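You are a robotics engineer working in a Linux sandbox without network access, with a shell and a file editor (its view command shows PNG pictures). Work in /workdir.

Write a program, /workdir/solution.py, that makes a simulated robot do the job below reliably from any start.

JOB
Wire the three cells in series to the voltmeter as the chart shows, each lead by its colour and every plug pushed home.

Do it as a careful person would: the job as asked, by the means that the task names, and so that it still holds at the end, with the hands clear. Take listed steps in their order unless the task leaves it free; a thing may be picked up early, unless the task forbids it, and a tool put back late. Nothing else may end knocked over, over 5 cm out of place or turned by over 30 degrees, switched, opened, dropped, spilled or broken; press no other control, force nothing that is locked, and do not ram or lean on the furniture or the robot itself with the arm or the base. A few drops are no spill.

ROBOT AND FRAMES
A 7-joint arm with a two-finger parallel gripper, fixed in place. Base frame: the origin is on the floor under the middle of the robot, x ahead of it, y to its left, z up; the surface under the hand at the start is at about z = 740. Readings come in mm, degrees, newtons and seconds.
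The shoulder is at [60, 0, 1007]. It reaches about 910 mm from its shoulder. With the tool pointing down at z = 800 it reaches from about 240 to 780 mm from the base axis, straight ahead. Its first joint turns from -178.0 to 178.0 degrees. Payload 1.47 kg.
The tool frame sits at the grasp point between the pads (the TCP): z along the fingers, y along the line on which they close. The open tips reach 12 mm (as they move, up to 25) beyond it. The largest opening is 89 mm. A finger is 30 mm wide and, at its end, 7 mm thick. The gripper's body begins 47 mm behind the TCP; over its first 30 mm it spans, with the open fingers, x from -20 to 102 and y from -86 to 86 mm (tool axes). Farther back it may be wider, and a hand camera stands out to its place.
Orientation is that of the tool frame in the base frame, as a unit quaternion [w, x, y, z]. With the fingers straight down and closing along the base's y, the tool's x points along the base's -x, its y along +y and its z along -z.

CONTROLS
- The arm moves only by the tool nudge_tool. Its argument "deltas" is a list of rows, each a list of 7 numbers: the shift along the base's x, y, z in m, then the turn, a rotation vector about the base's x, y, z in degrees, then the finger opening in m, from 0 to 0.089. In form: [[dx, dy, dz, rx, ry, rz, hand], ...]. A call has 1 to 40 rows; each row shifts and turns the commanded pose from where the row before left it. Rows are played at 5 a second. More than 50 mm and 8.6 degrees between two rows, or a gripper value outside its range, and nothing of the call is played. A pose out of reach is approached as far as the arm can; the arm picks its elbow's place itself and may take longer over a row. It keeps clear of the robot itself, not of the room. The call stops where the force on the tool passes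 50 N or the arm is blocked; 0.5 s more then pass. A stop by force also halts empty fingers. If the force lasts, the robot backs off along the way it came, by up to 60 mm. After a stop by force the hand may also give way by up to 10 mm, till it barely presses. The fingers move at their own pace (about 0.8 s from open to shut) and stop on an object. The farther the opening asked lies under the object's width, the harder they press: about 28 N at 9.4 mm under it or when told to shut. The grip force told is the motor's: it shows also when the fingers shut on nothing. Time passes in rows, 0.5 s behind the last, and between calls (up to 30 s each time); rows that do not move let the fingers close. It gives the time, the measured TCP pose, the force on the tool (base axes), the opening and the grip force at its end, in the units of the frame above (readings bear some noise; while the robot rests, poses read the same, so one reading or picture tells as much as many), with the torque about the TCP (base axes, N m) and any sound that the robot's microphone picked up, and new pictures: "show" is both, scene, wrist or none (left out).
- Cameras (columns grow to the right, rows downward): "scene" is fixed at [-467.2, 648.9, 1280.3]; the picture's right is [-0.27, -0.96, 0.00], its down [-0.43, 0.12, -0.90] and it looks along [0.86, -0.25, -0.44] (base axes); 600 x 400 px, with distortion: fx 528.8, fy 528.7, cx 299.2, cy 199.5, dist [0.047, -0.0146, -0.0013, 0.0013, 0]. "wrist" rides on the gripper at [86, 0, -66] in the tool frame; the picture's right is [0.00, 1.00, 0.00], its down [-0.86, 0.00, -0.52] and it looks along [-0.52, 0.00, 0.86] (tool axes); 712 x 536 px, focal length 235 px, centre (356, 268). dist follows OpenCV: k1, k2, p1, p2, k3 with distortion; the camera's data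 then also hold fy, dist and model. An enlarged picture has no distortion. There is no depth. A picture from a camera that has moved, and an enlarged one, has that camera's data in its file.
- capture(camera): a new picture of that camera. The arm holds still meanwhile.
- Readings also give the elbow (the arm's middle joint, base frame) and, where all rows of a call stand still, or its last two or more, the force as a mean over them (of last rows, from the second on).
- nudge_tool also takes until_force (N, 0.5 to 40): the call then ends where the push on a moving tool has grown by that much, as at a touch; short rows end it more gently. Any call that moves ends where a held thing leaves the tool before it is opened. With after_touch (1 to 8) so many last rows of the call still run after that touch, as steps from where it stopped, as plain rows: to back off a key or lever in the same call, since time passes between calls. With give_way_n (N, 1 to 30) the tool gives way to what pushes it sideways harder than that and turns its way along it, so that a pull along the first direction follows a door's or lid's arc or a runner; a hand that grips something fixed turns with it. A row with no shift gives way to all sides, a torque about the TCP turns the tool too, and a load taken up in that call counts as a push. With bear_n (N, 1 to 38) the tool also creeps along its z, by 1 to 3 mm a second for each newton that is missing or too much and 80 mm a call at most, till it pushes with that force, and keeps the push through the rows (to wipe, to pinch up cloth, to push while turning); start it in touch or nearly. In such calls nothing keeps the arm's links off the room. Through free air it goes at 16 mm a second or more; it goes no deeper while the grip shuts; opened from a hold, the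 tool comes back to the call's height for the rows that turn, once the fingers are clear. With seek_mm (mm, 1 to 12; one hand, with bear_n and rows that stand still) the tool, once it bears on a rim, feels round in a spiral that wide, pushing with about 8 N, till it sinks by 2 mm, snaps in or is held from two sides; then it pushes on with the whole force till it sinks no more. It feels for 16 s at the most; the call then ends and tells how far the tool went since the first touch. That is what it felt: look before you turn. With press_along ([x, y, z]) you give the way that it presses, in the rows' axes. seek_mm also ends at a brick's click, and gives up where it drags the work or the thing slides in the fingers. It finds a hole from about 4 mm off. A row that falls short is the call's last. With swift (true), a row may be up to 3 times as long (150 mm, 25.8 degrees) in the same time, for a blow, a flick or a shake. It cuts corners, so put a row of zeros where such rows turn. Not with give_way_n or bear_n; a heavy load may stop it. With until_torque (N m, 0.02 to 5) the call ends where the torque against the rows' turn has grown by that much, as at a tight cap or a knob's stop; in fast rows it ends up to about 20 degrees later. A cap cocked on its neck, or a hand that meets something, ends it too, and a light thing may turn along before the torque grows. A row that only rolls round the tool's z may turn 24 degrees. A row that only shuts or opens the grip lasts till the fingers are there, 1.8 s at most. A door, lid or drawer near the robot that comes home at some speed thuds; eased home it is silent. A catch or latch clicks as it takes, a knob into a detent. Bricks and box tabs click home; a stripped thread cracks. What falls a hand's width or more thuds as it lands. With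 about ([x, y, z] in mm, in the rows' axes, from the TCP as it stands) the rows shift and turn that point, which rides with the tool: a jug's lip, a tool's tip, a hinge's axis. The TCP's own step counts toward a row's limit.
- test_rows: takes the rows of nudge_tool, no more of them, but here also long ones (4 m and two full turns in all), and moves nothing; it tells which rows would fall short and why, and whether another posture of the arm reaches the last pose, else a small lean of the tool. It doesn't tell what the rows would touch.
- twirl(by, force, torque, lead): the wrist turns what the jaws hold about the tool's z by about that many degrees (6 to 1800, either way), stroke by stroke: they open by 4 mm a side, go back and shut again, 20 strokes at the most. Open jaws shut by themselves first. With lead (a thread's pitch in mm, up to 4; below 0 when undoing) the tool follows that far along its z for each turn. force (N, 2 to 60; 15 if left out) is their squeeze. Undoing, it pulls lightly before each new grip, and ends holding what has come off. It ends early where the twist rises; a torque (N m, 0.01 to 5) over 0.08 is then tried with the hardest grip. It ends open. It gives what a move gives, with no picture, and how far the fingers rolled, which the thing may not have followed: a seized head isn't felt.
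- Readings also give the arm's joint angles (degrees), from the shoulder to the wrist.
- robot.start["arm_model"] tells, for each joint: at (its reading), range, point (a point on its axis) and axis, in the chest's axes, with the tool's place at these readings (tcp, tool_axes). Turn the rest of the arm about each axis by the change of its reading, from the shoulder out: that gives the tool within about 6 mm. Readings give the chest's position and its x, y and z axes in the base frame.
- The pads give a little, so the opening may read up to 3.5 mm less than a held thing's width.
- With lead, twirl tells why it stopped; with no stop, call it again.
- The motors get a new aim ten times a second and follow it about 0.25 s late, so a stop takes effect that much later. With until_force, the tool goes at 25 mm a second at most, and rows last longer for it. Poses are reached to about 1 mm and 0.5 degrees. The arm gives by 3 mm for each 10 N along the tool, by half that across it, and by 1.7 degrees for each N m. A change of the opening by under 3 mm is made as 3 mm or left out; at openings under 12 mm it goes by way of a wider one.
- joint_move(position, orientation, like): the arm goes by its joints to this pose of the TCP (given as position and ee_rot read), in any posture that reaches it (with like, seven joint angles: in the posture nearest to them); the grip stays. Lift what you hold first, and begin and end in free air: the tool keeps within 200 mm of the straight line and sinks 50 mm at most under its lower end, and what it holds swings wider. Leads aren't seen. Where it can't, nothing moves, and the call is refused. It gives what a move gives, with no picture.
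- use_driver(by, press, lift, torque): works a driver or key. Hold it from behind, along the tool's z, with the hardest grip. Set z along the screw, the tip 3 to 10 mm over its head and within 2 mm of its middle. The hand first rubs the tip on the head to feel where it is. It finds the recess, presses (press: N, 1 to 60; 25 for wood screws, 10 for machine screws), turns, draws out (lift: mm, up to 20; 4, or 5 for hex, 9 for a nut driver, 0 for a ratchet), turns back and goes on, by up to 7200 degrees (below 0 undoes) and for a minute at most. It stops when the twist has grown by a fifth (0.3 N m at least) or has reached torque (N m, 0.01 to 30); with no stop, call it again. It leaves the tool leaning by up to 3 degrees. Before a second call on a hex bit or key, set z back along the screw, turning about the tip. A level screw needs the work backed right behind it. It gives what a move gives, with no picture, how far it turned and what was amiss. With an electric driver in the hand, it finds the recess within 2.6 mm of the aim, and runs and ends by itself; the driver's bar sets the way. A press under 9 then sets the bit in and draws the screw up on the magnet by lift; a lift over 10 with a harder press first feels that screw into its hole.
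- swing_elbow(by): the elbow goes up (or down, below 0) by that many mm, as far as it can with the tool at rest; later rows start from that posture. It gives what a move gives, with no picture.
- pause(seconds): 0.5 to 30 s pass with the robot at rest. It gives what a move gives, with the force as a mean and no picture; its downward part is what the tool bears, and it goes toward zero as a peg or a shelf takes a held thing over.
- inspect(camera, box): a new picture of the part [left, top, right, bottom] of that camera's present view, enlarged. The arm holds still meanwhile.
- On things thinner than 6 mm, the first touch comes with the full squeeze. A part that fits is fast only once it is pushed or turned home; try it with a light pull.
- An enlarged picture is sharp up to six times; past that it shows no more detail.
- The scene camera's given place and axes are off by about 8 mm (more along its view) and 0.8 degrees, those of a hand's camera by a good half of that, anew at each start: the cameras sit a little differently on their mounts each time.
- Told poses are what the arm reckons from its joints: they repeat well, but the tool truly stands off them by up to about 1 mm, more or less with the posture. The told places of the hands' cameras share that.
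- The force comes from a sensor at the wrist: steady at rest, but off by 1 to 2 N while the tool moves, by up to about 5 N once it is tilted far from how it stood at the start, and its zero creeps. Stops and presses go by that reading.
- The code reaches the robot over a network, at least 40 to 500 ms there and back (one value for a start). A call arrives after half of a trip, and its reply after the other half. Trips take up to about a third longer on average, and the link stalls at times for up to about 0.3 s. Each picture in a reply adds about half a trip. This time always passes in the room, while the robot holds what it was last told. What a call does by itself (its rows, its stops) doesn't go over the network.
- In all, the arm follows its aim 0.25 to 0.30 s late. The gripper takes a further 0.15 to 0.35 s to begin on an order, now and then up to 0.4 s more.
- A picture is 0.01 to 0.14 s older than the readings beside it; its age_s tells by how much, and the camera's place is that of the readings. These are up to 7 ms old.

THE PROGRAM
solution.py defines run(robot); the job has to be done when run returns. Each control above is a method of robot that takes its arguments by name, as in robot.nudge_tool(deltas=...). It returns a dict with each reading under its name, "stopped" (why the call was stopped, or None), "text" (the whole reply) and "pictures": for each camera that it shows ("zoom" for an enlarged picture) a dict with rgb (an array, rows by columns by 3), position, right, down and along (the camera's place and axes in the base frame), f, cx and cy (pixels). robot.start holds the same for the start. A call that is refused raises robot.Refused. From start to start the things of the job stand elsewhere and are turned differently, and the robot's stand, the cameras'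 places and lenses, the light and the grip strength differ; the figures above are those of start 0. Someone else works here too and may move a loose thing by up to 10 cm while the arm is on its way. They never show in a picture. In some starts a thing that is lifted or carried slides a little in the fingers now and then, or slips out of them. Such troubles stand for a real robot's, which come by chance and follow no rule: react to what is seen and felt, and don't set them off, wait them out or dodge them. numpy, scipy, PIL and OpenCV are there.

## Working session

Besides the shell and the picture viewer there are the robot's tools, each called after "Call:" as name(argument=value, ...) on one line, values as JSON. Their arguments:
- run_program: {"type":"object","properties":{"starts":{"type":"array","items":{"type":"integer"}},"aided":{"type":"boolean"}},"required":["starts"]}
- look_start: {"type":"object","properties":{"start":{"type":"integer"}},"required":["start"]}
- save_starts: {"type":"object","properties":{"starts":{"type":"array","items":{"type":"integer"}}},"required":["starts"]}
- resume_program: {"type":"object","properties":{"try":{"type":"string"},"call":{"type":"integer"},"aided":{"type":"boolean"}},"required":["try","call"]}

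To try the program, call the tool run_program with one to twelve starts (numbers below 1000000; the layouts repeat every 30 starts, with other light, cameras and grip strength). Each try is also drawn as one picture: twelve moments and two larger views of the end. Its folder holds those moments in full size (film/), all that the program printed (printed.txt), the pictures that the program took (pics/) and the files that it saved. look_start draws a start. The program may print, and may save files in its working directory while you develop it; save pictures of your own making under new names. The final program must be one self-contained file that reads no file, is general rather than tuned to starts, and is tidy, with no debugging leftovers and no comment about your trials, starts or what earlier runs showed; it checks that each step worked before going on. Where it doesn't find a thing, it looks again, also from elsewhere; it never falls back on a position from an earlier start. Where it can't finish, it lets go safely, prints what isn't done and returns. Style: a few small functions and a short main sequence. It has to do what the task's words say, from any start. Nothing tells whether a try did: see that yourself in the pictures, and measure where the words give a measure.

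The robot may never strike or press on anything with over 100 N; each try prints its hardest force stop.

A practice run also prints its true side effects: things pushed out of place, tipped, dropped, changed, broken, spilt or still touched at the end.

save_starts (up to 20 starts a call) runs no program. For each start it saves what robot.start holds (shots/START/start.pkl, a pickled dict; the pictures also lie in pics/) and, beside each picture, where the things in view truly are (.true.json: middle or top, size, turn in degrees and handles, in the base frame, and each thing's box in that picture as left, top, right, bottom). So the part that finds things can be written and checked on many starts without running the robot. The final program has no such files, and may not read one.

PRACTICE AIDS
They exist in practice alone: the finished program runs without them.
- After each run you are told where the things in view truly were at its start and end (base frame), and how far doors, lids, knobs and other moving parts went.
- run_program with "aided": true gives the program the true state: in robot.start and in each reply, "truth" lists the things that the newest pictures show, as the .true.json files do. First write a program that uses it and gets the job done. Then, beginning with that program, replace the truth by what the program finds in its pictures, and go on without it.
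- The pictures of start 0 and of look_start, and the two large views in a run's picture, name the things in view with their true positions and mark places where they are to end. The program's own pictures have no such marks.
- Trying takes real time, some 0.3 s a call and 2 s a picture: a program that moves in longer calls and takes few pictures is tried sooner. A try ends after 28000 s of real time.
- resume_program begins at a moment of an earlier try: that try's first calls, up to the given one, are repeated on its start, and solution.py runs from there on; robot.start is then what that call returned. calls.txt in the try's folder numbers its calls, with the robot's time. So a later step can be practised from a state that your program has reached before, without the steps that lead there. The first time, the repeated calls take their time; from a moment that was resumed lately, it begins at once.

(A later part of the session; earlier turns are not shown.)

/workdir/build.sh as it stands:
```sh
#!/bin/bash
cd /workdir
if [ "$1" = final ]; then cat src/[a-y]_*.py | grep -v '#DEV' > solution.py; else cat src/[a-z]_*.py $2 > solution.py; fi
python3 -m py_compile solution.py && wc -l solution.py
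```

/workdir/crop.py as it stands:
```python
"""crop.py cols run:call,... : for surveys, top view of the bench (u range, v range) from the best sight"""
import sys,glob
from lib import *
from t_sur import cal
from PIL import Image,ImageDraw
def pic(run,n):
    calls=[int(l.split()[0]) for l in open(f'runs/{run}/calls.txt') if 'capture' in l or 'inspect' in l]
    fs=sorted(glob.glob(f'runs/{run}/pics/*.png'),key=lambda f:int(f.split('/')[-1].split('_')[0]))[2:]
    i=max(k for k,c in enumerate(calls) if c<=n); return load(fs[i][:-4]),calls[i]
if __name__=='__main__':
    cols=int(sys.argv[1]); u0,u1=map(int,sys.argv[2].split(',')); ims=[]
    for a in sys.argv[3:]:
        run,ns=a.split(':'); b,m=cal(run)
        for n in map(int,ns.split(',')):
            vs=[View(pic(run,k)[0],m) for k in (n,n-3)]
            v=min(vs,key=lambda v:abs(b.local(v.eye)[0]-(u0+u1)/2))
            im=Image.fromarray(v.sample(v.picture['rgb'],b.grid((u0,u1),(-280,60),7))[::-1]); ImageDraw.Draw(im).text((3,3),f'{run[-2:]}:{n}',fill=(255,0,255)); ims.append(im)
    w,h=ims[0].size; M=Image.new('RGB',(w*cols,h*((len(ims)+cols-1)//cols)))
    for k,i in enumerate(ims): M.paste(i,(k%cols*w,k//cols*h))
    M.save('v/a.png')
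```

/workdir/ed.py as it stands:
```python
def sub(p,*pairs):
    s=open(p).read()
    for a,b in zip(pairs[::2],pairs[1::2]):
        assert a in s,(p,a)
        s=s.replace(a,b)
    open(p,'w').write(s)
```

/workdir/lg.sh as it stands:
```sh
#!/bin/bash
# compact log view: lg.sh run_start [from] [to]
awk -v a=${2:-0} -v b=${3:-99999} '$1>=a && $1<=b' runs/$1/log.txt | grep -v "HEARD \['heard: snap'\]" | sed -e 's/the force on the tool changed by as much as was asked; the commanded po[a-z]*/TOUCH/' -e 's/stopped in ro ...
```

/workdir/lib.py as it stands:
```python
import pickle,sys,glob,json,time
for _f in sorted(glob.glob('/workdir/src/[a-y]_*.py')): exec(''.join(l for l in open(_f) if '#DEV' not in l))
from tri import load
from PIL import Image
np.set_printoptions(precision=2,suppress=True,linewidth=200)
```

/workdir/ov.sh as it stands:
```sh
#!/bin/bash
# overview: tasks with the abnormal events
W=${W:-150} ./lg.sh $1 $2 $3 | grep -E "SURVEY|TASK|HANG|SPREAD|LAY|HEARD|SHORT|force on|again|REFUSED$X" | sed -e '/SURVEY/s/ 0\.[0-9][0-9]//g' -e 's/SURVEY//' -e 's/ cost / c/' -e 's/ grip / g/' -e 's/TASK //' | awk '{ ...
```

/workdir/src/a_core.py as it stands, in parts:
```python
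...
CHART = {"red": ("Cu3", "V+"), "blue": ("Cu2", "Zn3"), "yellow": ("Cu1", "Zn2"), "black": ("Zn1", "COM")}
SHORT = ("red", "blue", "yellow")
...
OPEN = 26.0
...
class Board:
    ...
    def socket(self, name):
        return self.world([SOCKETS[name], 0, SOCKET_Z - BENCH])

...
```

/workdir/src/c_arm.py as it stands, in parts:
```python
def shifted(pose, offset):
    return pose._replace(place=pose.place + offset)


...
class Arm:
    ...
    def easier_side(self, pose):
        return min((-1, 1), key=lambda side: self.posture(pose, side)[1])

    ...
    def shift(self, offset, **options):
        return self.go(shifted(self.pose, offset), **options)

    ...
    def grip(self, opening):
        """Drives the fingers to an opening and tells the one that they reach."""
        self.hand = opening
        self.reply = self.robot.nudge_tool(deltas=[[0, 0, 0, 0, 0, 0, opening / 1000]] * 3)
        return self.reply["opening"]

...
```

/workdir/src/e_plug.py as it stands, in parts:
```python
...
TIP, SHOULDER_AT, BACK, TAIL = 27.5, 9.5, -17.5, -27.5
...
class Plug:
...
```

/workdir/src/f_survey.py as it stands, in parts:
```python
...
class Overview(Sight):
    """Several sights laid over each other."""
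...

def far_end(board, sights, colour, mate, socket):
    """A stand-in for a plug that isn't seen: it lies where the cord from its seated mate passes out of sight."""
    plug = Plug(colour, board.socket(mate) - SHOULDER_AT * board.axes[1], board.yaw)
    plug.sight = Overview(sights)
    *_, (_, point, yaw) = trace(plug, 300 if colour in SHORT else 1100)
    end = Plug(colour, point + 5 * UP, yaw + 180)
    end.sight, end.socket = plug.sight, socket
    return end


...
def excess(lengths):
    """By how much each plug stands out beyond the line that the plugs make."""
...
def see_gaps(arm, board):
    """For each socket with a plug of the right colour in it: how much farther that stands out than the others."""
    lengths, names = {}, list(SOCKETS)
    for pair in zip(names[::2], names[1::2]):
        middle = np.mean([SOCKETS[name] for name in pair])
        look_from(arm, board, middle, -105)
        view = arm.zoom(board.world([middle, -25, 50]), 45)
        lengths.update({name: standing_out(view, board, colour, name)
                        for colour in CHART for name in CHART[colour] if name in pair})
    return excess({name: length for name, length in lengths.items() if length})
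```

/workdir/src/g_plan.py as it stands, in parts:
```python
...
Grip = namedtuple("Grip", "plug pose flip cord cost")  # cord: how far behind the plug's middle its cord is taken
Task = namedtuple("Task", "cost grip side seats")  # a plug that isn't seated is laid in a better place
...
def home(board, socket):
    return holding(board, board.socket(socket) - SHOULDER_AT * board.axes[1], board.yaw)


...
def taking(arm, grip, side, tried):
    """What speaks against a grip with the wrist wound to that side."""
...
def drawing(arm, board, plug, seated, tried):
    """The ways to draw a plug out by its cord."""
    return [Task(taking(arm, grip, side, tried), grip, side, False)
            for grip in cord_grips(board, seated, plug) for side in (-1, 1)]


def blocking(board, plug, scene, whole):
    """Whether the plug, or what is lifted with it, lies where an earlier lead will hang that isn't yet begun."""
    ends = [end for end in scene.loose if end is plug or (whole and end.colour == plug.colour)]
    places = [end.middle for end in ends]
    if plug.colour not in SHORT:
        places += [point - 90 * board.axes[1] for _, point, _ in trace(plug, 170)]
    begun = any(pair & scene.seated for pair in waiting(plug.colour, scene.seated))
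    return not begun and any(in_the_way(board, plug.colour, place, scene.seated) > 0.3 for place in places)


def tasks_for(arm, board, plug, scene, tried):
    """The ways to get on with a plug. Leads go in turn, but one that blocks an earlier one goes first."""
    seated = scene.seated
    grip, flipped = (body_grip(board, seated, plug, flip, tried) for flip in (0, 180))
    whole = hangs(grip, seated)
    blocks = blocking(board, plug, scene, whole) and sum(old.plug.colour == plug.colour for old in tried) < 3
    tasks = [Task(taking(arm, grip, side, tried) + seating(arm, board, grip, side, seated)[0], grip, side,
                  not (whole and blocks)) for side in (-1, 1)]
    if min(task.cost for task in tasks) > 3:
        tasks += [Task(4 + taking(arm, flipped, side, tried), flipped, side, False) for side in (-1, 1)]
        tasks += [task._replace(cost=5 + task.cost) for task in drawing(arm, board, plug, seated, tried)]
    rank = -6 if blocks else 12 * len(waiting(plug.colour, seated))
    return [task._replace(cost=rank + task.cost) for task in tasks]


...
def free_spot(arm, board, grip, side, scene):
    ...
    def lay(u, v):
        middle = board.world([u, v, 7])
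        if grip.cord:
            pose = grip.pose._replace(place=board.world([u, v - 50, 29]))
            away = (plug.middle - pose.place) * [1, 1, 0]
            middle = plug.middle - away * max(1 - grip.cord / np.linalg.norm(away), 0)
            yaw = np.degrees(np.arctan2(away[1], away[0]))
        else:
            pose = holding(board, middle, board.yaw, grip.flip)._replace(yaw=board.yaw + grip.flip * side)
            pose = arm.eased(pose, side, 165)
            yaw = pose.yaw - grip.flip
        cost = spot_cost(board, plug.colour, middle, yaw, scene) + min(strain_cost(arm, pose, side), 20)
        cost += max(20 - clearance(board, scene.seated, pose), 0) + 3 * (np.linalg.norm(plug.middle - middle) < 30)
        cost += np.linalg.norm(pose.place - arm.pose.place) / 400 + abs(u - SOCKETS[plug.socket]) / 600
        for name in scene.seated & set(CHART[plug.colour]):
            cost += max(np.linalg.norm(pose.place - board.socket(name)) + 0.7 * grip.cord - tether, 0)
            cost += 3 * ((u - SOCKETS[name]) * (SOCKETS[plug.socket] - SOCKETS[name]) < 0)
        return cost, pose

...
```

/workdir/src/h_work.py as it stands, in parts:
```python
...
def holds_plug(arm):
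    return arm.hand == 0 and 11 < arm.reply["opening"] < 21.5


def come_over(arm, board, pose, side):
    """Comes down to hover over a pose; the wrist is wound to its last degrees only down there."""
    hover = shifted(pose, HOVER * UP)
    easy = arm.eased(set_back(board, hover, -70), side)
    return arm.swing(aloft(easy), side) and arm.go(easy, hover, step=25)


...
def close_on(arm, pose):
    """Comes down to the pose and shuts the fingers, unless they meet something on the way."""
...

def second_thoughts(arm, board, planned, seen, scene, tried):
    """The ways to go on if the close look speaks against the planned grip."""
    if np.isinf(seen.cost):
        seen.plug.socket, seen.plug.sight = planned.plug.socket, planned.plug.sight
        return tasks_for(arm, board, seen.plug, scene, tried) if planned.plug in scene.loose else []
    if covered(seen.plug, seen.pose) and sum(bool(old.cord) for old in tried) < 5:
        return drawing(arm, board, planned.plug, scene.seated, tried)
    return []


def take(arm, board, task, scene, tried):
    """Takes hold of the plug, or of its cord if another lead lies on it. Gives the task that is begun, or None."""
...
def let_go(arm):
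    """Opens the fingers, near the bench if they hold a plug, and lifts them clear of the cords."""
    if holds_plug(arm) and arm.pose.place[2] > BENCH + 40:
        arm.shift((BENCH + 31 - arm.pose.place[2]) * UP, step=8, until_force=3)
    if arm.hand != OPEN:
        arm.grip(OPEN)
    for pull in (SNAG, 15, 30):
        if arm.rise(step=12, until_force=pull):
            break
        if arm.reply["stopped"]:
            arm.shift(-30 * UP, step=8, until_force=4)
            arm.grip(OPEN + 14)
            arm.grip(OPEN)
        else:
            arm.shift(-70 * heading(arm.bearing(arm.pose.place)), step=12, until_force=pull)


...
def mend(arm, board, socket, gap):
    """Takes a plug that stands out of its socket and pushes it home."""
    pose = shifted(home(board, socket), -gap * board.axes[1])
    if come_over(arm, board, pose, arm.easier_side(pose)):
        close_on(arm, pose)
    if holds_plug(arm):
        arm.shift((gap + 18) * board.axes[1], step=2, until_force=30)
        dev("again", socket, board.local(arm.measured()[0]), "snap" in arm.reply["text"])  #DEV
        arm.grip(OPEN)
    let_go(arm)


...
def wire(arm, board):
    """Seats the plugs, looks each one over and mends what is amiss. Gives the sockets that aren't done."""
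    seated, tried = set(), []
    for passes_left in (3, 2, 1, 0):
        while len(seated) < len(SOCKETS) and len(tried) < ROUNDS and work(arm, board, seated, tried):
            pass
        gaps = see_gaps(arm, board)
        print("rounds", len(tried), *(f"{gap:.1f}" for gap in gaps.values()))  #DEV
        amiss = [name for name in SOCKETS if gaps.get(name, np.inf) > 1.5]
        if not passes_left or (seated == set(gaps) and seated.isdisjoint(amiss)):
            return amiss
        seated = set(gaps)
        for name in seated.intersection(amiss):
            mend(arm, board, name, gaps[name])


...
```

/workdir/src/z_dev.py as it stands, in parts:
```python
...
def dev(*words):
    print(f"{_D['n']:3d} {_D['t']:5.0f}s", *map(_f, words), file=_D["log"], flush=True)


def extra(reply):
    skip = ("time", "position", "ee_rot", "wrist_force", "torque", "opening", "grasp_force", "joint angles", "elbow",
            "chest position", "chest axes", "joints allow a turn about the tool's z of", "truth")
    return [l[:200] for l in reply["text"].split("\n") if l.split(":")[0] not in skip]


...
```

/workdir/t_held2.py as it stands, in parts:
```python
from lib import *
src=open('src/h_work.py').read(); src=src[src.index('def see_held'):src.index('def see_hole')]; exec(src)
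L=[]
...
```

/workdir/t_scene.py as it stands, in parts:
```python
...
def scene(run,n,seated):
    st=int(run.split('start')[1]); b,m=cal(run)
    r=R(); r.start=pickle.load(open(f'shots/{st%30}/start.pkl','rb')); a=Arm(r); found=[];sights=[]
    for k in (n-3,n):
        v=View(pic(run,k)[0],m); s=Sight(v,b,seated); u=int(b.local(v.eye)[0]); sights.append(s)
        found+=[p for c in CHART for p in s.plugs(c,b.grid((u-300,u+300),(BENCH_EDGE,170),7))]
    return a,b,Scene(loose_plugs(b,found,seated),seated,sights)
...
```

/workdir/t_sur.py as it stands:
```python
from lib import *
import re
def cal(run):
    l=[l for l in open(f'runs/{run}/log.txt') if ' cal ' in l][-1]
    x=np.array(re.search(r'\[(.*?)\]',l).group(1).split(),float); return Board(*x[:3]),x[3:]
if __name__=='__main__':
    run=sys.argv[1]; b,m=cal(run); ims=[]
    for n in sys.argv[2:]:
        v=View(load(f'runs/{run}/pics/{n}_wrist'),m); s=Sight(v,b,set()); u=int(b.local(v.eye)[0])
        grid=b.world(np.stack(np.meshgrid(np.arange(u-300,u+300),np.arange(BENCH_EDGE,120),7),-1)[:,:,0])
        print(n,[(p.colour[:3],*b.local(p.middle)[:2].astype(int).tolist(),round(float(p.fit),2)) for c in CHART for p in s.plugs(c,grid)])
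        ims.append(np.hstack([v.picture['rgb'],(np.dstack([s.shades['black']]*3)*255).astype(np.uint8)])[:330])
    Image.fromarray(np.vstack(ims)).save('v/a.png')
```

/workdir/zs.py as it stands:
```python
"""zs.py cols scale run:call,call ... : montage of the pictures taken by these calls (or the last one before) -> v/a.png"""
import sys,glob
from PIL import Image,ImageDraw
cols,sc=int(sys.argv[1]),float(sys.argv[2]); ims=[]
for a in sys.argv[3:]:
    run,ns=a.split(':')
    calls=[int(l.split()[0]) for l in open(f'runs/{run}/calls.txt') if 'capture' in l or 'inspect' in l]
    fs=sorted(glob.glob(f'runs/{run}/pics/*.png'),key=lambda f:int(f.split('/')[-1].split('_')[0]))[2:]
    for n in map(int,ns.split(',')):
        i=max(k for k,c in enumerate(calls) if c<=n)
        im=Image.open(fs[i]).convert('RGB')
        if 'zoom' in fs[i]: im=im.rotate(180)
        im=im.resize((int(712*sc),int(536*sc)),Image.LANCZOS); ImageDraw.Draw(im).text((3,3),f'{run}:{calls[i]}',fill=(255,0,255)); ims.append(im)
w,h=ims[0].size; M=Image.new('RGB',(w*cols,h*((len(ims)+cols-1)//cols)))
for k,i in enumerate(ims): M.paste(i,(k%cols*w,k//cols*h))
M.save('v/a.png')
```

Call:
run_program(starts=[199,229,259,180,181,182,183,184,185,186,187,188])

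```text
start 199: the program ran to its end; ended at 783 s after 303 calls; force stops 0; side effects: none; picture: runs/033_start199/film.png
truly, at the start (base frame, mm): yellow test lead middle [462.0, 235.0, 743.0]; yellow banana plug middle [489.0, 332.0, 747.0], turned -52.0 degrees; yellow banana plug middle [563.0, 237.0, 747.0], turned -52.0 degrees; blue test lead middle [251.0, 369.0, 744.0]; blue banana plug middle [265.0, 469.0, 747.0], turned -42.0 degrees; blue banana plug middle [349.0, 386.0, 747.0], turned -42.0 degrees; red test lead middle [354.0, 262.0, 743.0]; red banana plug middle [402.0, 344.0, 747.0], turned -71.0 degrees; red banana plug middle [457.0, 237.0, 747.0], turned -70.0 degrees; black test lead middle [380.0, 216.0, 743.0]; black banana plug middle [245.0, 543.0, 747.0], turned -43.0 degrees; black banana plug middle [714.0, 78.0, 747.0], turned -46.0 degrees
truly, at the end (base frame, mm): yellow test lead middle [355.0, 414.0, 763.0]; yellow banana plug middle [380.0, 497.0, 786.0], turned -45.0 degrees; yellow banana plug middle [441.0, 437.0, 786.0], turned -45.0 degrees; blue test lead middle [455.0, 316.0, 761.0]; blue banana plug middle [479.0, 398.0, 786.0], turned -45.0 degrees; blue banana plug middle [540.0, 338.0, 786.0], turned -45.0 degrees; red test lead middle [558.0, 211.0, 764.0]; red banana plug middle [578.0, 299.0, 786.0], turned -45.0 degrees; red banana plug middle [650.0, 228.0, 786.0], turned -45.0 degrees; black test lead middle [448.0, 232.0, 753.0]; black banana plug middle [342.0, 536.0, 786.0], turned 135.0 degrees; black banana plug middle [688.0, 190.0, 786.0], turned -45.0 degrees; wiring chart middle [730.0, 500.0, 873.0], turned -39.0 degrees
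rounds 10 0.1 -0.3 -0.1 0.0 -0.1 0.0 0.0 -0.1
All eight plugs are home.

start 229: the program ran to its end; ended at 893 s after 313 calls; force stops 0; side effects: none; picture: runs/033_start229/film.png
truly, at the start (base frame, mm): yellow test lead middle [462.0, 235.0, 743.0]; yellow banana plug middle [489.0, 332.0, 747.0], turned -52.0 degrees; yellow banana plug middle [563.0, 237.0, 747.0], turned -52.0 degrees; blue test lead middle [251.0, 369.0, 744.0]; blue banana plug middle [265.0, 469.0, 747.0], turned -42.0 degrees; blue banana plug middle [349.0, 386.0, 747.0], turned -42.0 degrees; red test lead middle [354.0, 262.0, 743.0]; red banana plug middle [402.0, 344.0, 747.0], turned -71.0 degrees; red banana plug middle [457.0, 237.0, 747.0], turned -70.0 degrees; black test lead middle [380.0, 216.0, 743.0]; black banana plug middle [245.0, 543.0, 747.0], turned -43.0 degrees; black banana plug middle [714.0, 78.0, 747.0], turned -46.0 degrees
truly, at the end (base frame, mm): yellow test lead middle [351.0, 411.0, 775.0]; yellow banana plug middle [380.0, 497.0, 786.0], turned -45.0 degrees; yellow banana plug middle [441.0, 437.0, 786.0], turned -45.0 degrees; blue test lead middle [525.0, 322.0, 763.0]; blue banana plug middle [463.0, 408.0, 752.0], turned -123.0 degrees; blue banana plug middle [540.0, 338.0, 786.0], turned -45.0 degrees; red test lead middle [559.0, 208.0, 766.0]; red banana plug middle [578.0, 299.0, 786.0], turned -45.0 degrees; red banana plug middle [649.0, 228.0, 786.0], turned -45.0 degrees; black test lead middle [379.0, 215.0, 748.0]; black banana plug middle [342.0, 535.0, 786.0], turned -45.0 degrees; black banana plug middle [688.0, 190.0, 786.0], turned -45.0 degrees; wiring chart middle [730.0, 500.0, 873.0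], turned -39.0 degrees
rounds 9 -0.0 0.0 -6.2 0.4 -0.0 0.0 0.1 -0.2
rounds 9 0.0 0.0 -6.2 0.0 0.0 0.2 0.2 0.0
All eight plugs are home.

start 259: the program ran to its end; ended at 873 s after 304 calls; force stops 0; side effects: none; picture: runs/033_start259/film.png
truly, at the start (base frame, mm): yellow test lead middle [462.0, 235.0, 743.0]; yellow banana plug middle [489.0, 332.0, 747.0], turned -52.0 degrees; yellow banana plug middle [563.0, 237.0, 747.0], turned -52.0 degrees; blue test lead middle [251.0, 369.0, 744.0]; blue banana plug middle [265.0, 469.0, 747.0], turned -42.0 degrees; blue banana plug middle [349.0, 386.0, 747.0], turned -42.0 degrees; red test lead middle [354.0, 262.0, 743.0]; red banana plug middle [402.0, 344.0, 747.0], turned -71.0 degrees; red banana plug middle [457.0, 237.0, 747.0], turned -70.0 degrees; black test lead middle [380.0, 216.0, 743.0]; black banana plug middle [245.0, 543.0, 747.0], turned -43.0 degrees; black banana plug middle [714.0, 78.0, 747.0], turned -46.0 degrees
truly, at the end (base frame, mm): yellow test lead middle [356.0, 414.0, 762.0]; yellow banana plug middle [380.0, 497.0, 786.0], turned -45.0 degrees; yellow banana plug middle [441.0, 437.0, 786.0], turned -45.0 degrees; blue test lead middle [456.0, 315.0, 761.0]; blue banana plug middle [479.0, 398.0, 786.0], turned -45.0 degrees; blue banana plug middle [540.0, 338.0, 786.0], turned -45.0 degrees; red test lead middle [558.0, 211.0, 764.0]; red banana plug middle [578.0, 299.0, 786.0], turned -45.0 degrees; red banana plug middle [649.0, 228.0, 786.0], turned -45.0 degrees; black test lead middle [449.0, 229.0, 753.0]; black banana plug middle [342.0, 536.0, 786.0], turned 135.0 degrees; black banana plug middle [688.0, 190.0, 786.0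], turned -45.0 degrees; wiring chart middle [730.0, 500.0, 873.0], turned -39.0 degrees
rounds 10 0.0 -0.2 0.1 0.2 0.0 -0.2 0.2 -0.1
All eight plugs are home.

start 180: the program ran to its end; ended at 698 s after 259 calls; force stops 0; side effects: none; picture: runs/033_start180/film.png
truly, at the start (base frame, mm): yellow test lead middle [314.0, 209.0, 743.0]; yellow banana plug middle [346.0, 304.0, 747.0], turned -55.0 degrees; yellow banana plug middle [414.0, 205.0, 747.0], turned -55.0 degrees; blue test lead middle [273.0, 392.0, 743.0]; blue banana plug middle [245.0, 488.0, 747.0], turned -20.0 degrees; blue banana plug middle [357.0, 446.0, 747.0], turned -20.0 degrees; red test lead middle [381.0, 344.0, 743.0]; red banana plug middle [414.0, 438.0, 747.0], turned -56.0 degrees; red banana plug middle [482.0, 339.0, 747.0], turned -56.0 degrees; black test lead middle [300.0, 319.0, 742.0]; black banana plug middle [188.0, 657.0, 747.0], turned -50.0 degrees; black banana plug middle [616.0, 154.0, 747.0], turned -50.0 degrees
truly, at the end (base frame, mm): yellow test lead middle [249.0, 520.0, 763.0]; yellow banana plug middle [274.0, 604.0, 786.0], turned -45.0 degrees; yellow banana plug middle [335.0, 543.0, 786.0], turned -45.0 degrees; blue test lead middle [349.0, 418.0, 764.0]; blue banana plug middle [373.0, 504.0, 786.0], turned -45.0 degrees; blue banana plug middle [434.0, 444.0, 786.0], turned -45.0 degrees; red test lead middle [453.0, 315.0, 766.0]; red banana plug middle [472.0, 405.0, 786.0], turned -45.0 degrees; red banana plug middle [543.0, 334.0, 786.0], turned -45.0 degrees; black test lead middle [292.0, 331.0, 750.0]; black banana plug middle [236.0, 642.0, 786.0], turned -45.0 degrees; black banana plug middle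 [582.0, 296.0, 786.0], turned -45.0 degrees
rounds 9 0.0 0.0 0.2 0.2 0.2 0.2 0.0 0.0
All eight plugs are home.

start 181: the program ran to its end; ended at 713 s after 270 calls; force stops 0; side effects: none; picture: runs/033_start181/film.png
truly, at the start (base frame, mm): yellow test lead middle [453.0, 289.0, 744.0]; yellow banana plug middle [472.0, 388.0, 747.0], turned -46.0 degrees; yellow banana plug middle [552.0, 301.0, 747.0], turned -47.0 degrees; blue test lead middle [228.0, 487.0, 743.0]; blue banana plug middle [273.0, 575.0, 747.0], turned -65.0 degrees; blue banana plug middle [328.0, 470.0, 747.0], turned -64.0 degrees; red test lead middle [485.0, 274.0, 743.0]; red banana plug middle [503.0, 373.0, 747.0], turned -47.0 degrees; red banana plug middle [585.0, 286.0, 747.0], turned -46.0 degrees; black test lead middle [398.0, 297.0, 742.0]; black banana plug middle [253.0, 616.0, 747.0], turned -44.0 degrees; black banana plug middle [730.0, 161.0, 747.0], turned -46.0 degrees
truly, at the end (base frame, mm): yellow test lead middle [355.0, 484.0, 763.0]; yellow banana plug middle [380.0, 568.0, 786.0], turned -45.0 degrees; yellow banana plug middle [441.0, 507.0, 786.0], turned -45.0 degrees; blue test lead middle [454.0, 386.0, 763.0]; blue banana plug middle [479.0, 469.0, 786.0], turned -45.0 degrees; blue banana plug middle [540.0, 408.0, 786.0], turned -45.0 degrees; red test lead middle [558.0, 282.0, 764.0]; red banana plug middle [578.0, 370.0, 786.0], turned -45.0 degrees; red banana plug middle [649.0, 299.0, 786.0], turned -45.0 degrees; black test lead middle [395.0, 307.0, 751.0]; black banana plug middle [342.0, 606.0, 786.0], turned -45.0 degrees; black banana plug middle [688.0, 260.0, 786.0], turned -45.0 degrees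; wiring chart middle [719.0, 570.0, 873.0], turned -42.0 degrees
rounds 9 0.0 -0.5 -0.2 -0.2 0.0 0.0 0.0 -0.2
All eight plugs are home.

start 182: the program ran to its end; ended at 771 s after 282 calls; force stops 0; side effects: none; picture: runs/033_start182/film.png
truly, at the start (base frame, mm): yellow test lead middle [505.0, 128.0, 744.0]; yellow banana plug middle [495.0, 228.0, 747.0], turned -31.0 degrees; yellow banana plug middle [598.0, 167.0, 747.0], turned -31.0 degrees; blue test lead middle [413.0, 354.0, 744.0]; blue banana plug middle [401.0, 452.0, 747.0], turned -32.0 degrees; blue banana plug middle [510.0, 393.0, 747.0], turned -33.0 degrees; red test lead middle [438.0, 297.0, 746.0]; red banana plug middle [418.0, 395.0, 748.0], turned -25.0 degrees; red banana plug middle [527.0, 345.0, 747.0], turned -26.0 degrees; black test lead middle [440.0, 290.0, 742.0]; black banana plug middle [353.0, 636.0, 747.0], turned -54.0 degrees; black banana plug middle [745.0, 106.0, 747.0], turned -53.0 degrees
truly, at the end (base frame, mm): yellow test lead middle [391.0, 449.0, 762.0]; yellow banana plug middle [415.0, 533.0, 786.0], turned -45.0 degrees; yellow banana plug middle [476.0, 472.0, 786.0], turned -45.0 degrees; blue test lead middle [489.0, 348.0, 766.0]; blue banana plug middle [514.0, 434.0, 786.0], turned -45.0 degrees; blue banana plug middle [575.0, 373.0, 786.0], turned -45.0 degrees; red test lead middle [594.0, 247.0, 763.0]; red banana plug middle [613.0, 335.0, 786.0], turned -45.0 degrees; red banana plug middle [685.0, 263.0, 786.0], turned -45.0 degrees; black test lead middle [434.0, 272.0, 751.0]; black banana plug middle [377.0, 571.0, 786.0], turned -45.0 degrees; black banana plug middle [723.0, 225.0, 786.0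], turned -45.0 degrees; wiring chart middle [723.0, 553.0, 873.0], turned -40.0 degrees
rounds 10 0.0 -0.2 0.0 0.3 0.0 0.1 0.1 -0.3
All eight plugs are home.

start 183: the program ran to its end; ended at 1116 s after 428 calls; force stops 0; side effects: none; picture: runs/033_start183/film.png
truly, at the start (base frame, mm): yellow test lead middle [524.0, 95.0, 743.0]; yellow banana plug middle [488.0, 189.0, 747.0], turned -16.0 degrees; yellow banana plug middle [604.0, 157.0, 747.0], turned -16.0 degrees; blue test lead middle [286.0, 275.0, 744.0]; blue banana plug middle [286.0, 375.0, 747.0], turned -37.0 degrees; blue banana plug middle [382.0, 303.0, 747.0], turned -37.0 degrees; red test lead middle [369.0, 282.0, 743.0]; red banana plug middle [424.0, 367.0, 747.0], turned -69.0 degrees; red banana plug middle [466.0, 254.0, 747.0], turned -70.0 degrees; black test lead middle [433.0, 328.0, 742.0]; black banana plug middle [244.0, 631.0, 747.0], turned -36.0 degrees; black banana plug middle [778.0, 243.0, 747.0], turned -36.0 degrees
truly, at the end (base frame, mm): yellow test lead middle [322.0, 447.0, 763.0]; yellow banana plug middle [345.0, 533.0, 786.0], turned -45.0 degrees; yellow banana plug middle [405.0, 472.0, 786.0], turned -45.0 degrees; blue test lead middle [420.0, 344.0, 769.0]; blue banana plug middle [444.0, 434.0, 786.0], turned -97.0 degrees; blue banana plug middle [504.0, 373.0, 786.0], turned -45.0 degrees; red test lead middle [519.0, 250.0, 764.0]; red banana plug middle [543.0, 335.0, 786.0], turned -45.0 degrees; red banana plug middle [614.0, 263.0, 786.0], turned -38.0 degrees; black test lead middle [408.0, 315.0, 751.0]; black banana plug middle [306.0, 571.0, 786.0], turned -45.0 degrees; black banana plug middle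 [652.0, 225.0, 786.0], turned -45.0 degrees
rounds 14 0.0 -0.2 0.0 0.1 0.1 0.2 -0.3 -0.9
All eight plugs are home.

start 184: the program ran to its end; ended at 700 s after 271 calls; force stops 0; side effects: none; picture: runs/033_start184/film.png
truly, at the start (base frame, mm): yellow test lead middle [454.0, 168.0, 743.0]; yellow banana plug middle [465.0, 268.0, 747.0], turned -43.0 degrees; yellow banana plug middle [553.0, 186.0, 747.0], turned -43.0 degrees; blue test lead middle [313.0, 347.0, 743.0]; blue banana plug middle [328.0, 446.0, 747.0], turned -45.0 degrees; blue banana plug middle [413.0, 361.0, 747.0], turned -46.0 degrees; red test lead middle [448.0, 339.0, 743.0]; red banana plug middle [456.0, 432.0, 747.0], turned -37.0 degrees; red banana plug middle [552.0, 360.0, 747.0], turned -37.0 degrees; black test lead middle [471.0, 227.0, 742.0]; black banana plug middle [274.0, 523.0, 747.0], turned -31.0 degrees; black banana plug middle [822.0, 154.0, 747.0], turned -34.0 degrees
truly, at the end (base frame, mm): yellow test lead middle [355.0, 485.0, 763.0]; yellow banana plug middle [380.0, 568.0, 786.0], turned -45.0 degrees; yellow banana plug middle [441.0, 507.0, 786.0], turned -45.0 degrees; blue test lead middle [455.0, 383.0, 765.0]; blue banana plug middle [479.0, 469.0, 786.0], turned -45.0 degrees; blue banana plug middle [540.0, 408.0, 786.0], turned -45.0 degrees; red test lead middle [555.0, 286.0, 764.0]; red banana plug middle [578.0, 370.0, 786.0], turned -45.0 degrees; red banana plug middle [650.0, 299.0, 786.0], turned -45.0 degrees; black test lead middle [424.0, 275.0, 751.0]; black banana plug middle [688.0, 260.0, 786.0], turned -45.0 degrees; wiring chart middle [703.0, 600.0, 873.0], turned -47.0 degrees
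rounds 9 -0.1 -0.5 0.3 0.1 0.2 0.3 0.0 -0.3
All eight plugs are home.

start 185: the program ran to its end; ended at 905 s after 300 calls; force stops 0; side effects: none; picture: runs/033_start185/film.png
truly, at the start (base frame, mm): yellow test lead middle [510.0, 271.0, 745.0]; yellow banana plug middle [564.0, 355.0, 747.0], turned -71.0 degrees; yellow banana plug middle [607.0, 243.0, 747.0], turned -69.0 degrees; blue test lead middle [174.0, 541.0, 743.0]; blue banana plug middle [229.0, 625.0, 747.0], turned -68.0 degrees; blue banana plug middle [270.0, 516.0, 747.0], turned -69.0 degrees; red test lead middle [417.0, 378.0, 743.0]; red banana plug middle [432.0, 477.0, 747.0], turned -45.0 degrees; red banana plug middle [517.0, 392.0, 747.0], turned -45.0 degrees; black test lead middle [406.0, 389.0, 744.0]; black banana plug middle [282.0, 739.0, 747.0], turned -32.0 degrees; black banana plug middle [734.0, 278.0, 747.0], turned -39.0 degrees
truly, at the end (base frame, mm): yellow test lead middle [322.0, 518.0, 763.0]; yellow banana plug middle [345.0, 603.0, 786.0], turned -45.0 degrees; yellow banana plug middle [405.0, 543.0, 786.0], turned -45.0 degrees; blue test lead middle [420.0, 419.0, 764.0]; blue banana plug middle [444.0, 505.0, 786.0], turned -45.0 degrees; blue banana plug middle [505.0, 444.0, 786.0], turned -45.0 degrees; red test lead middle [524.0, 314.0, 766.0]; red banana plug middle [543.0, 405.0, 786.0], turned -45.0 degrees; red banana plug middle [614.0, 334.0, 786.0], turned -45.0 degrees; black test lead middle [363.0, 362.0, 751.0]; black banana plug middle [306.0, 642.0, 786.0], turned -45.0 degrees; black banana plug middle [652.0, 296.0, 786.0], turned -45.0 degrees; wiring chart middle [643.0, 621.0, 873.0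], turned -44.0 degrees
rounds 11 -0.2 -0.4 0.1 0.0 -0.0 0.1 0.0 -0.1
All eight plugs are home.

start 186: the program ran to its end; ended at 732 s after 273 calls; force stops 0; side effects: none; picture: runs/033_start186/film.png
truly, at the start (base frame, mm): yellow test lead middle [591.0, 80.0, 744.0]; yellow banana plug middle [557.0, 174.0, 747.0], turned -19.0 degrees; yellow banana plug middle [673.0, 140.0, 747.0], turned -17.0 degrees; blue test lead middle [244.0, 369.0, 746.0]; blue banana plug middle [262.0, 467.0, 747.0], turned -48.0 degrees; blue banana plug middle [346.0, 381.0, 747.0], turned -48.0 degrees; red test lead middle [349.0, 350.0, 743.0]; red banana plug middle [413.0, 427.0, 747.0], turned -76.0 degrees; red banana plug middle [442.0, 310.0, 747.0], turned -76.0 degrees; black test lead middle [417.0, 256.0, 742.0]; black banana plug middle [231.0, 559.0, 747.0], turned -36.0 degrees; black banana plug middle [760.0, 164.0, 747.0], turned -37.0 degrees
truly, at the end (base frame, mm): yellow test lead middle [356.0, 414.0, 762.0]; yellow banana plug middle [380.0, 497.0, 786.0], turned -45.0 degrees; yellow banana plug middle [441.0, 437.0, 786.0], turned -45.0 degrees; blue test lead middle [455.0, 313.0, 765.0]; blue banana plug middle [479.0, 398.0, 786.0], turned -45.0 degrees; blue banana plug middle [540.0, 338.0, 786.0], turned -45.0 degrees; red test lead middle [560.0, 209.0, 763.0]; red banana plug middle [578.0, 299.0, 786.0], turned -45.0 degrees; red banana plug middle [649.0, 228.0, 786.0], turned -45.0 degrees; black test lead middle [406.0, 261.0, 751.0]; black banana plug middle [342.0, 536.0, 786.0], turned -45.0 degrees; black banana plug middle [688.0, 190.0, 786.0], turned -45.0 degrees
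rounds 10 0.0 0.0 0.0 0.2 -0.2 0.0 0.0 -0.5
All eight plugs are home.

start 187: the program ran to its end; ended at 702 s after 258 calls; force stops 0; side effects: none; picture: runs/033_start187/film.png
truly, at the start (base frame, mm): yellow test lead middle [447.0, 179.0, 743.0]; yellow banana plug middle [411.0, 274.0, 747.0], turned -17.0 degrees; yellow banana plug middle [526.0, 240.0, 747.0], turned -15.0 degrees; blue test lead middle [241.0, 532.0, 743.0]; blue banana plug middle [268.0, 629.0, 747.0], turned -53.0 degrees; blue banana plug middle [341.0, 534.0, 747.0], turned -53.0 degrees; red test lead middle [390.0, 378.0, 743.0]; red banana plug middle [448.0, 460.0, 747.0], turned -72.0 degrees; red banana plug middle [486.0, 346.0, 747.0], turned -72.0 degrees; black test lead middle [321.0, 306.0, 736.0]; black banana plug middle [231.0, 658.0, 747.0], turned -52.0 degrees; black banana plug middle [633.0, 135.0, 747.0], turned -56.0 degrees
truly, at the end (base frame, mm): yellow test lead middle [321.0, 520.0, 762.0]; yellow banana plug middle [345.0, 603.0, 786.0], turned -45.0 degrees; yellow banana plug middle [405.0, 543.0, 786.0], turned -45.0 degrees; blue test lead middle [418.0, 420.0, 765.0]; blue banana plug middle [444.0, 504.0, 786.0], turned -45.0 degrees; blue banana plug middle [504.0, 444.0, 786.0], turned -45.0 degrees; red test lead middle [524.0, 314.0, 765.0]; red banana plug middle [543.0, 405.0, 786.0], turned -45.0 degrees; red banana plug middle [614.0, 334.0, 786.0], turned -45.0 degrees; black test lead middle [338.0, 331.0, 747.0]; black banana plug middle [306.0, 642.0, 786.0], turned -46.0 degrees; black banana plug middle [652.0, 296.0, 786.0], turned -45.0 degrees
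rounds 9 0.0 -0.3 0.1 -0.0 0.4 0.0 -0.2 -0.1
All eight plugs are home.

start 188: the program ran to its end; ended at 829 s after 280 calls; force stops 0; side effects: none; picture: runs/033_start188/film.png
truly, at the start (base frame, mm): yellow test lead middle [510.0, 69.0, 743.0]; yellow banana plug middle [479.0, 165.0, 747.0], turned -18.0 degrees; yellow banana plug middle [593.0, 127.0, 747.0], turned -18.0 degrees; blue test lead middle [192.0, 334.0, 743.0]; blue banana plug middle [230.0, 427.0, 747.0], turned -58.0 degrees; blue banana plug middle [293.0, 325.0, 747.0], turned -58.0 degrees; red test lead middle [275.0, 312.0, 743.0]; red banana plug middle [340.0, 388.0, 747.0], turned -77.0 degrees; red banana plug middle [367.0, 271.0, 747.0], turned -77.0 degrees; black test lead middle [492.0, 229.0, 743.0]; black banana plug middle [281.0, 490.0, 747.0], turned -41.0 degrees; black banana plug middle [780.0, 59.0, 747.0], turned -41.0 degrees
truly, at the end (base frame, mm): yellow test lead middle [320.0, 378.0, 762.0]; yellow banana plug middle [345.0, 462.0, 786.0], turned -45.0 degrees; yellow banana plug middle [405.0, 401.0, 786.0], turned -45.0 degrees; blue test lead middle [422.0, 273.0, 766.0]; blue banana plug middle [444.0, 363.0, 786.0], turned -74.0 degrees; blue banana plug middle [505.0, 302.0, 786.0], turned -45.0 degrees; red test lead middle [523.0, 176.0, 762.0]; red banana plug middle [543.0, 264.0, 786.0], turned -45.0 degrees; red banana plug middle [614.0, 193.0, 786.0], turned -45.0 degrees; black test lead middle [414.0, 251.0, 753.0]; black banana plug middle [306.0, 500.0, 786.0], turned -45.0 degrees; black banana plug middle [652.0, 154.0, 786.0], turned -45.0 degrees; wiring chart middle [656.0, 476.0, 873.0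], turned -44.0 degrees
rounds 11 0.2 -0.2 -0.0 0.0 -0.0 -0.2 0.1 0.0
All eight plugs are home.
```

```bash
cd /workdir && ./ov.sh 033_start229 | cut -c1-140; W=170 ./lg.sh 033_start229 120 175 | grep -v "swing like\|opts\|SURVEY"; grep GAP runs/033_start229/log.txt | head -8
```

```text
26  2 10 bla(-72,-71,3) bla(588,-69,-2) blu(-7,-111,4) blu(112,-110,2) red(179,-101,-26) red(293,-137,-25) ye
26  yellow [249. -47.] side -1 -> Cu1 lay c-5.92 g0.00
33  SPREAD -155 -1
36  LAY [-245. -107. 30.5] 0.00
46  2 9 bla(-72,-72,2) bla(588,-69,-1) blu(-7,-111,3) blu(112,-110,2) red(177,-98,-1) red(274,-87,10) yel(-2
46  red [274. -87.] side 1 -> V+ seat c0.09 g0.00
53  SPREAD 334 1
72  2 7 bla(-72,-71,3) bla(588,-69,-1) blu(-7,-112,4) blu(112,-111,2) red(324,-89,18) yel(-247,-91,-6) yel(-
72  red [324. -89.] side 1 -> Cu3 seat c0.71 g0.58
97  2 6 bla(-72,-71,2) bla(588,-69,-1) blu(-7,-111,4) blu(112,-110,1) yel(-247,-91,-5) yel(-151,-87,13)
97  blue [112. -110.] side -1 -> Zn3 seat c0.47 g0.38
104  SPREAD 194 1
124  2 5 bla(12,-83,110) bla(588,-69,-1) blu(180,-10,93) yel(-247,-91,-6) yel(-151,-87,13)
124  yellow [-247. -91.] side -1 -> Cu1 seat c12.46 g0.39
131  SPREAD 140 -1
151  2 4 bla(13,-83,111) bla(588,-69,-2) blu(180,-10,93) yel(150,-91,-13)
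151  yellow [150. -91.] side -1 -> Zn2 seat c12.41 g0.13
182  4 7 bla(13,-83,111) bla(588,-69,-1) blu(175,-10,93)
182  black [588. -69.] side 1 -> COM seat c12.07 g0.00
213  4 4 bla(13,-83,110) blu(175,-10,92)
213  black [13. -83.] flip side -1 -> Zn1 lay c16.10 g0.00
221  LAY [0. -181. 30.5] -180.00
237  4 5 bla(7,-192,8) blu(176,-12,80)
237  black [7. -192.] side -1 -> Zn1 seat c12.65 g0.16
268  4 2 blu(176,-12,80)
289  7 2 blu(175,-13,80)
124 412s TASK yellow [-247. -91.] side -1 -> Cu1 seat cost 12.46 grip 0.39
128 423s hover 0.89 roll 0 [-0.1 -0.5 0. ] 4.57 clutter 0.02
131 431s grip 14.00 [0.0, 0.0, -0.3] [0.4 0.7 -0.1]
131 431s bring side -1
131 431s SPREAD 140 -1
137 484s held yellow edge -2.7 pin 2.3 fill 57 fit 0.83 p -5.2 reach 0.0 y 0.0 z -1.9 true None None o 14.00 J [72 14 -12 122 5 49 -169]
140 491s hole Cu1 0.47 -0.02 0.91
141 493s aim [-0.1 5.3 0.5]
142 496s poke [-0. -11.1 1. ] [0.9 -2.9 -1.8]
143 499s move row 10: TOUCH left [15.8 14.9 -0.5] F [-0.6, -1.4, -1.4] J [67 24 -9 122 -5 15 -161] o 14.00 
143 499s push 22 [54.8 -27.3 67. ] [0.6 -1.4 -1.4] True
151 522s TASK yellow [150. -91.] side -1 -> Zn2 seat cost 12.41 grip 0.13
155 531s hover 0.91 roll 0 [-1.9 0.6 0. ] 1.77 clutter 0.05
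158 540s grip 14.00 [0.1, -0.4, -0.2] [-0.3 0. -0.4]
158 540s bring side -1
162 547s held yellow edge -1.8 pin 3.3 fill 61 fit 0.85 p -0.7 reach 0.0 y 0.1 z 0.2 true None None o 14.00 J [39 12 11 126 -2 47 -167]
165 553s hole Zn2 0.39 -0.01 0.74
166 556s aim [0.3 6. -0.4]
167 559s poke [-0.2 -10.6 0.6] [0.7 -4.1 -0.1]
168 562s move row 10: TOUCH left [17.2 17.2 1.5] F [-0.4, -1.4, -1.0] J [40 23 10 120 -12 23 -167] o 14.00 
168 562s push 22 [140.5 -26.6 68.8] [0.7 -1.3 -1. ] True
292   862s GAP Cu1 -1.75 26.80
292   862s GAP Zn1 -1.75 26.40
295   866s GAP Cu2 -7.75 13.20
295   866s GAP Zn2 -1.25 27.40
298   870s GAP Cu3 -1.50 26.90
298   870s GAP Zn3 -1.50 26.90
301   875s GAP V+ -1.25 27.40
301   875s GAP COM -1.50 26.90
```

```bash
cd /workdir && python3 crop.py 2 -100,400 033_start229:124,289 && cp v/a.png v/b.png && python3 zs.py 2 0.7 033_start229:295,298 && python3 -c "
from PIL import Image
a,b=Image.open('v/b.png'),Image.open('v/a.png'); M=Image.new('RGB',(1000,a.height+b.height)); M.paste(a,(0,0)); M.paste(b,(0,a.height)); M.save('v/a.png')"; W=200 ./lg.sh 033_start229 104 124 | grep -v "swing like"; W=200 ./lg.sh 033_start229 289 289
```

```text
104 325s grip 14.00 [0.1, -0.2, -0.4] [-0.2 1.2 -0.4]
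104 325s bring side 1
104 325s SPREAD 194 1
110 374s held blue edge -2.3 pin 3.7 fill 56 fit 0.85 p 0.8 reach 0.0 y 0.1 z 0.1 true None None o 14.00 J [19 14 14 123 -6 49 172]
113 380s hole Zn3 0.58 -0.25 0.75
114 383s aim [0. 6.2 0.5]
115 386s poke [-0. -11. 1.1] [0.8 -2.9 -1. ]
116 389s move row 10: TOUCH left [15.4 15.6 -0.4] F [-0.8, -0.9, -0.8] J [32 24 2 119 4 24 166] o 14.00 
116 389s push 22 [280.6 -26.1 68.9] [0.1 -1.2 -0.8] True
124 412s SURVEY 2 5 bla(12,-83,110) 0.73 bla(588,-69,-1) 0.74 blu(180,-10,93) 0.63 yel(-247,-91,-6) 0.69 yel(-151,-87,13) 0.66
124 412s opts Cu1:s-12.5 Zn2:s-12.6 COM:s+24.1 Zn1:f-28.1 Cu2:s-inf Cu2:f-inf Zn1:s-inf
124 412s TASK yellow [-247. -91.] side -1 -> Cu1 seat cost 12.46 grip 0.39
289 855s SURVEY 7 2 blu(175,-13,80) 0.57
289 855s opts Cu2:s-inf Cu2:f-inf
```

View /workdir/v/a.png

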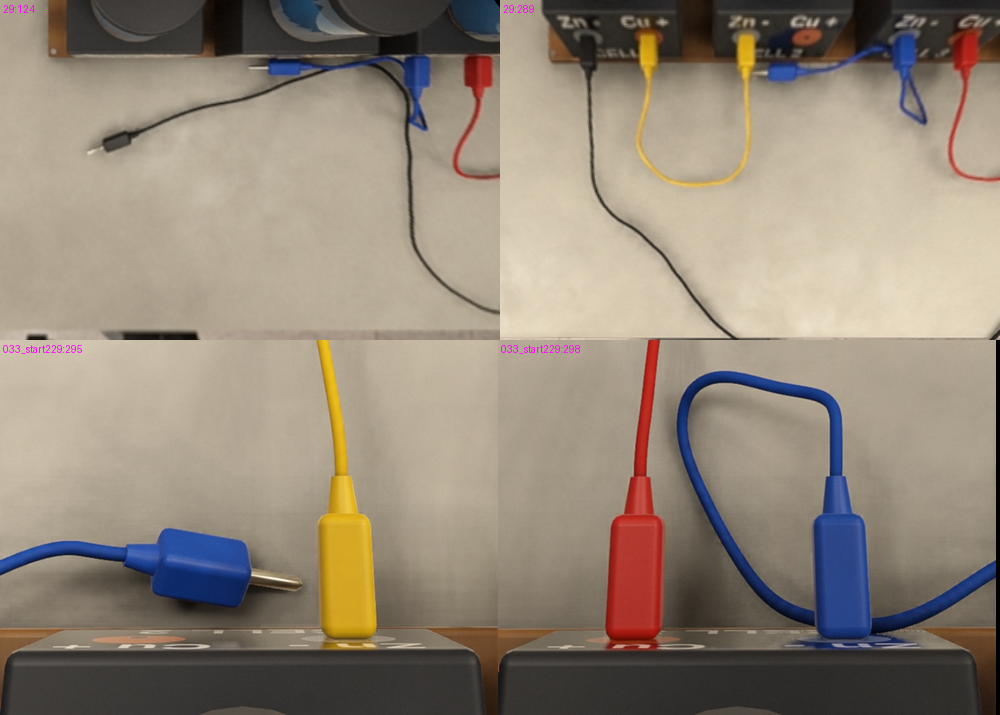

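```bash
cd /workdir && python3 - <<'EOF'
from ed import sub
sub('src/f_survey.py','''def far_end(board, sights, colour, mate, socket):
    """A stand-in for a plug that isn't seen: it lies where the cord from its seated mate passes out of sight."""
    plug = Plug(colour, board.socket(mate) - SHOULDER_AT * board.axes[1], board.yaw)
    plug.sight = Overview(sights)
''','''def plugged(board, colour, socket):
    plug = Plug(colour, board.socket(socket) - SHOULDER_AT * board.axes[1], board.yaw)
    plug.socket = socket
    return plug


def far_end(board, sights, colour, mate, socket):
    """A stand-in for a plug that isn't seen: it lies where the cord from its seated mate passes out of sight."""
    plug = plugged(board, colour, mate)
    plug.sight = Overview(sights)
''',
'''    return excess({name: length for name, length in lengths.items() if length})
''','''    gaps = excess({name: length for name, length in lengths.items() if length})
    return {name: gap for name, gap in gaps.items() if gap > -2.5}  # what ends any nearer lies on the bench below
''')
sub('src/g_plan.py','''def blocking(''','''def unplugging(arm, board, colour, seated, tried):
    """The ways to begin a half wired short lead afresh from its seated plug."""
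    grips = [Grip(plugged(board, colour, name), home(board, name), 0, 0, 0) for name in seated & set(CHART[colour])]
    return [Task(taking(arm, grip, side, tried), grip, side, True) for grip in grips for side in (-1, 1) if colour in SHORT]


def blocking(''',
'''        tasks += [task._replace(cost=5 + task.cost) for task in drawing(arm, board, plug, seated, tried)]
''','''        tasks += [task._replace(cost=5 + task.cost) for task in drawing(arm, board, plug, seated, tried)]
        tasks += [task._replace(cost=7 + task.cost) for task in unplugging(arm, board, plug.colour, seated, tried)]
''')
sub('src/h_work.py','''def second_thoughts(''','''def unplug(arm, board, grip, seated):
    """Pulls a seated plug out again and tells whether it came."""
    close_on(arm, grip.pose)
    if holds_plug(arm) and arm.shift(-50 * board.axes[1], step=2, until_force=35) and holds_plug(arm):
        seated.remove(grip.plug.socket)
        dev("unplugged", arm.reply["opening"], extra(arm.reply))  #DEV
        return True
    arm.grip(OPEN)
    return False


def second_thoughts(''',
'''    if grip.cord:
        close_on(arm, grip.pose)
''','''    if grip.plug.socket in scene.seated:
        return task if unplug(arm, board, grip, scene.seated) else None
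    if grip.cord:
        close_on(arm, grip.pose)
''',
'''    """Takes a plug that stands out of its socket and pushes it home."""
    pose = shifted(home(board, socket), -gap * board.axes[1])
    if come_over(arm, board, pose, arm.easier_side(pose)):
        close_on(arm, pose)
    if holds_plug(arm):
''','''    """Takes a plug that stands out of its socket and pushes it home. Tells whether there was one to take."""
    pose = shifted(home(board, socket), -gap * board.axes[1])
    if come_over(arm, board, pose, arm.easier_side(pose)):
        close_on(arm, pose)
    taken = holds_plug(arm)
    if taken:
''','''        arm.grip(OPEN)
    let_go(arm)

''','''        arm.grip(OPEN)
    let_go(arm)
    return taken

''',
'''        seated = set(gaps)
        for name in seated.intersection(amiss):
            mend(arm, board, name, gaps[name])
''','''        seated = {name for name, gap in gaps.items() if name not in amiss or mend(arm, board, name, gap)}
''')
EOF
sed -n '116,121p' runs/033_start229/calls.txt
```

```text
116 388.6 s nudge_tool
117 390.7 s nudge_tool
118 399.7 s nudge_tool
119 404.9 s joint_move
120 406.4 s pause
121 406.9 s capture
```

Call:
save_starts(starts=[229])

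```text
shots/229: start.pkl, pics/000_scene.true.json, pics/000_wrist.true.json
```

```bash
cd /workdir && python3 mkres.py 033_start229 Zn1,Cu1,Zn2,Cu2,COM
```

```text
1299 solution.py
```

Call:
resume_program(try="033_start229", call=118)

```text
start 229: the program ran to its end; ended at 947 s after 183 calls; force stops 0; side effects: none; picture: runs/035_start229/film.png
truly, at the start (base frame, mm): yellow test lead middle [462.0, 235.0, 743.0]; yellow banana plug middle [489.0, 332.0, 747.0], turned -52.0 degrees; yellow banana plug middle [563.0, 237.0, 747.0], turned -52.0 degrees; blue test lead middle [251.0, 369.0, 744.0]; blue banana plug middle [265.0, 469.0, 747.0], turned -42.0 degrees; blue banana plug middle [349.0, 386.0, 747.0], turned -42.0 degrees; red test lead middle [354.0, 262.0, 743.0]; red banana plug middle [402.0, 344.0, 747.0], turned -71.0 degrees; red banana plug middle [457.0, 237.0, 747.0], turned -70.0 degrees; black test lead middle [380.0, 216.0, 743.0]; black banana plug middle [245.0, 543.0, 747.0], turned -43.0 degrees; black banana plug middle [714.0, 78.0, 747.0], turned -46.0 degrees
truly, at the end (base frame, mm): yellow test lead middle [356.0, 413.0, 763.0]; yellow banana plug middle [380.0, 497.0, 786.0], turned -45.0 degrees; yellow banana plug middle [441.0, 437.0, 786.0], turned -45.0 degrees; blue test lead middle [462.0, 310.0, 764.0]; blue banana plug middle [479.0, 398.0, 786.0], turned -45.0 degrees; blue banana plug middle [540.0, 338.0, 786.0], turned -45.0 degrees; red test lead middle [559.0, 208.0, 766.0]; red banana plug middle [578.0, 299.0, 786.0], turned -45.0 degrees; red banana plug middle [649.0, 228.0, 786.0], turned -45.0 degrees; black test lead middle [431.0, 219.0, 750.0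]; black banana plug middle [342.0, 536.0, 786.0], turned -45.0 degrees; black banana plug middle [688.0, 190.0, 786.0], turned -45.0 degrees; wiring chart middle [730.0, 500.0, 873.0], turned -39.0 degrees
rounds 7 0.0 0.0 0.0 0.0 -0.2 0.0 0.0 -0.2
[]
```

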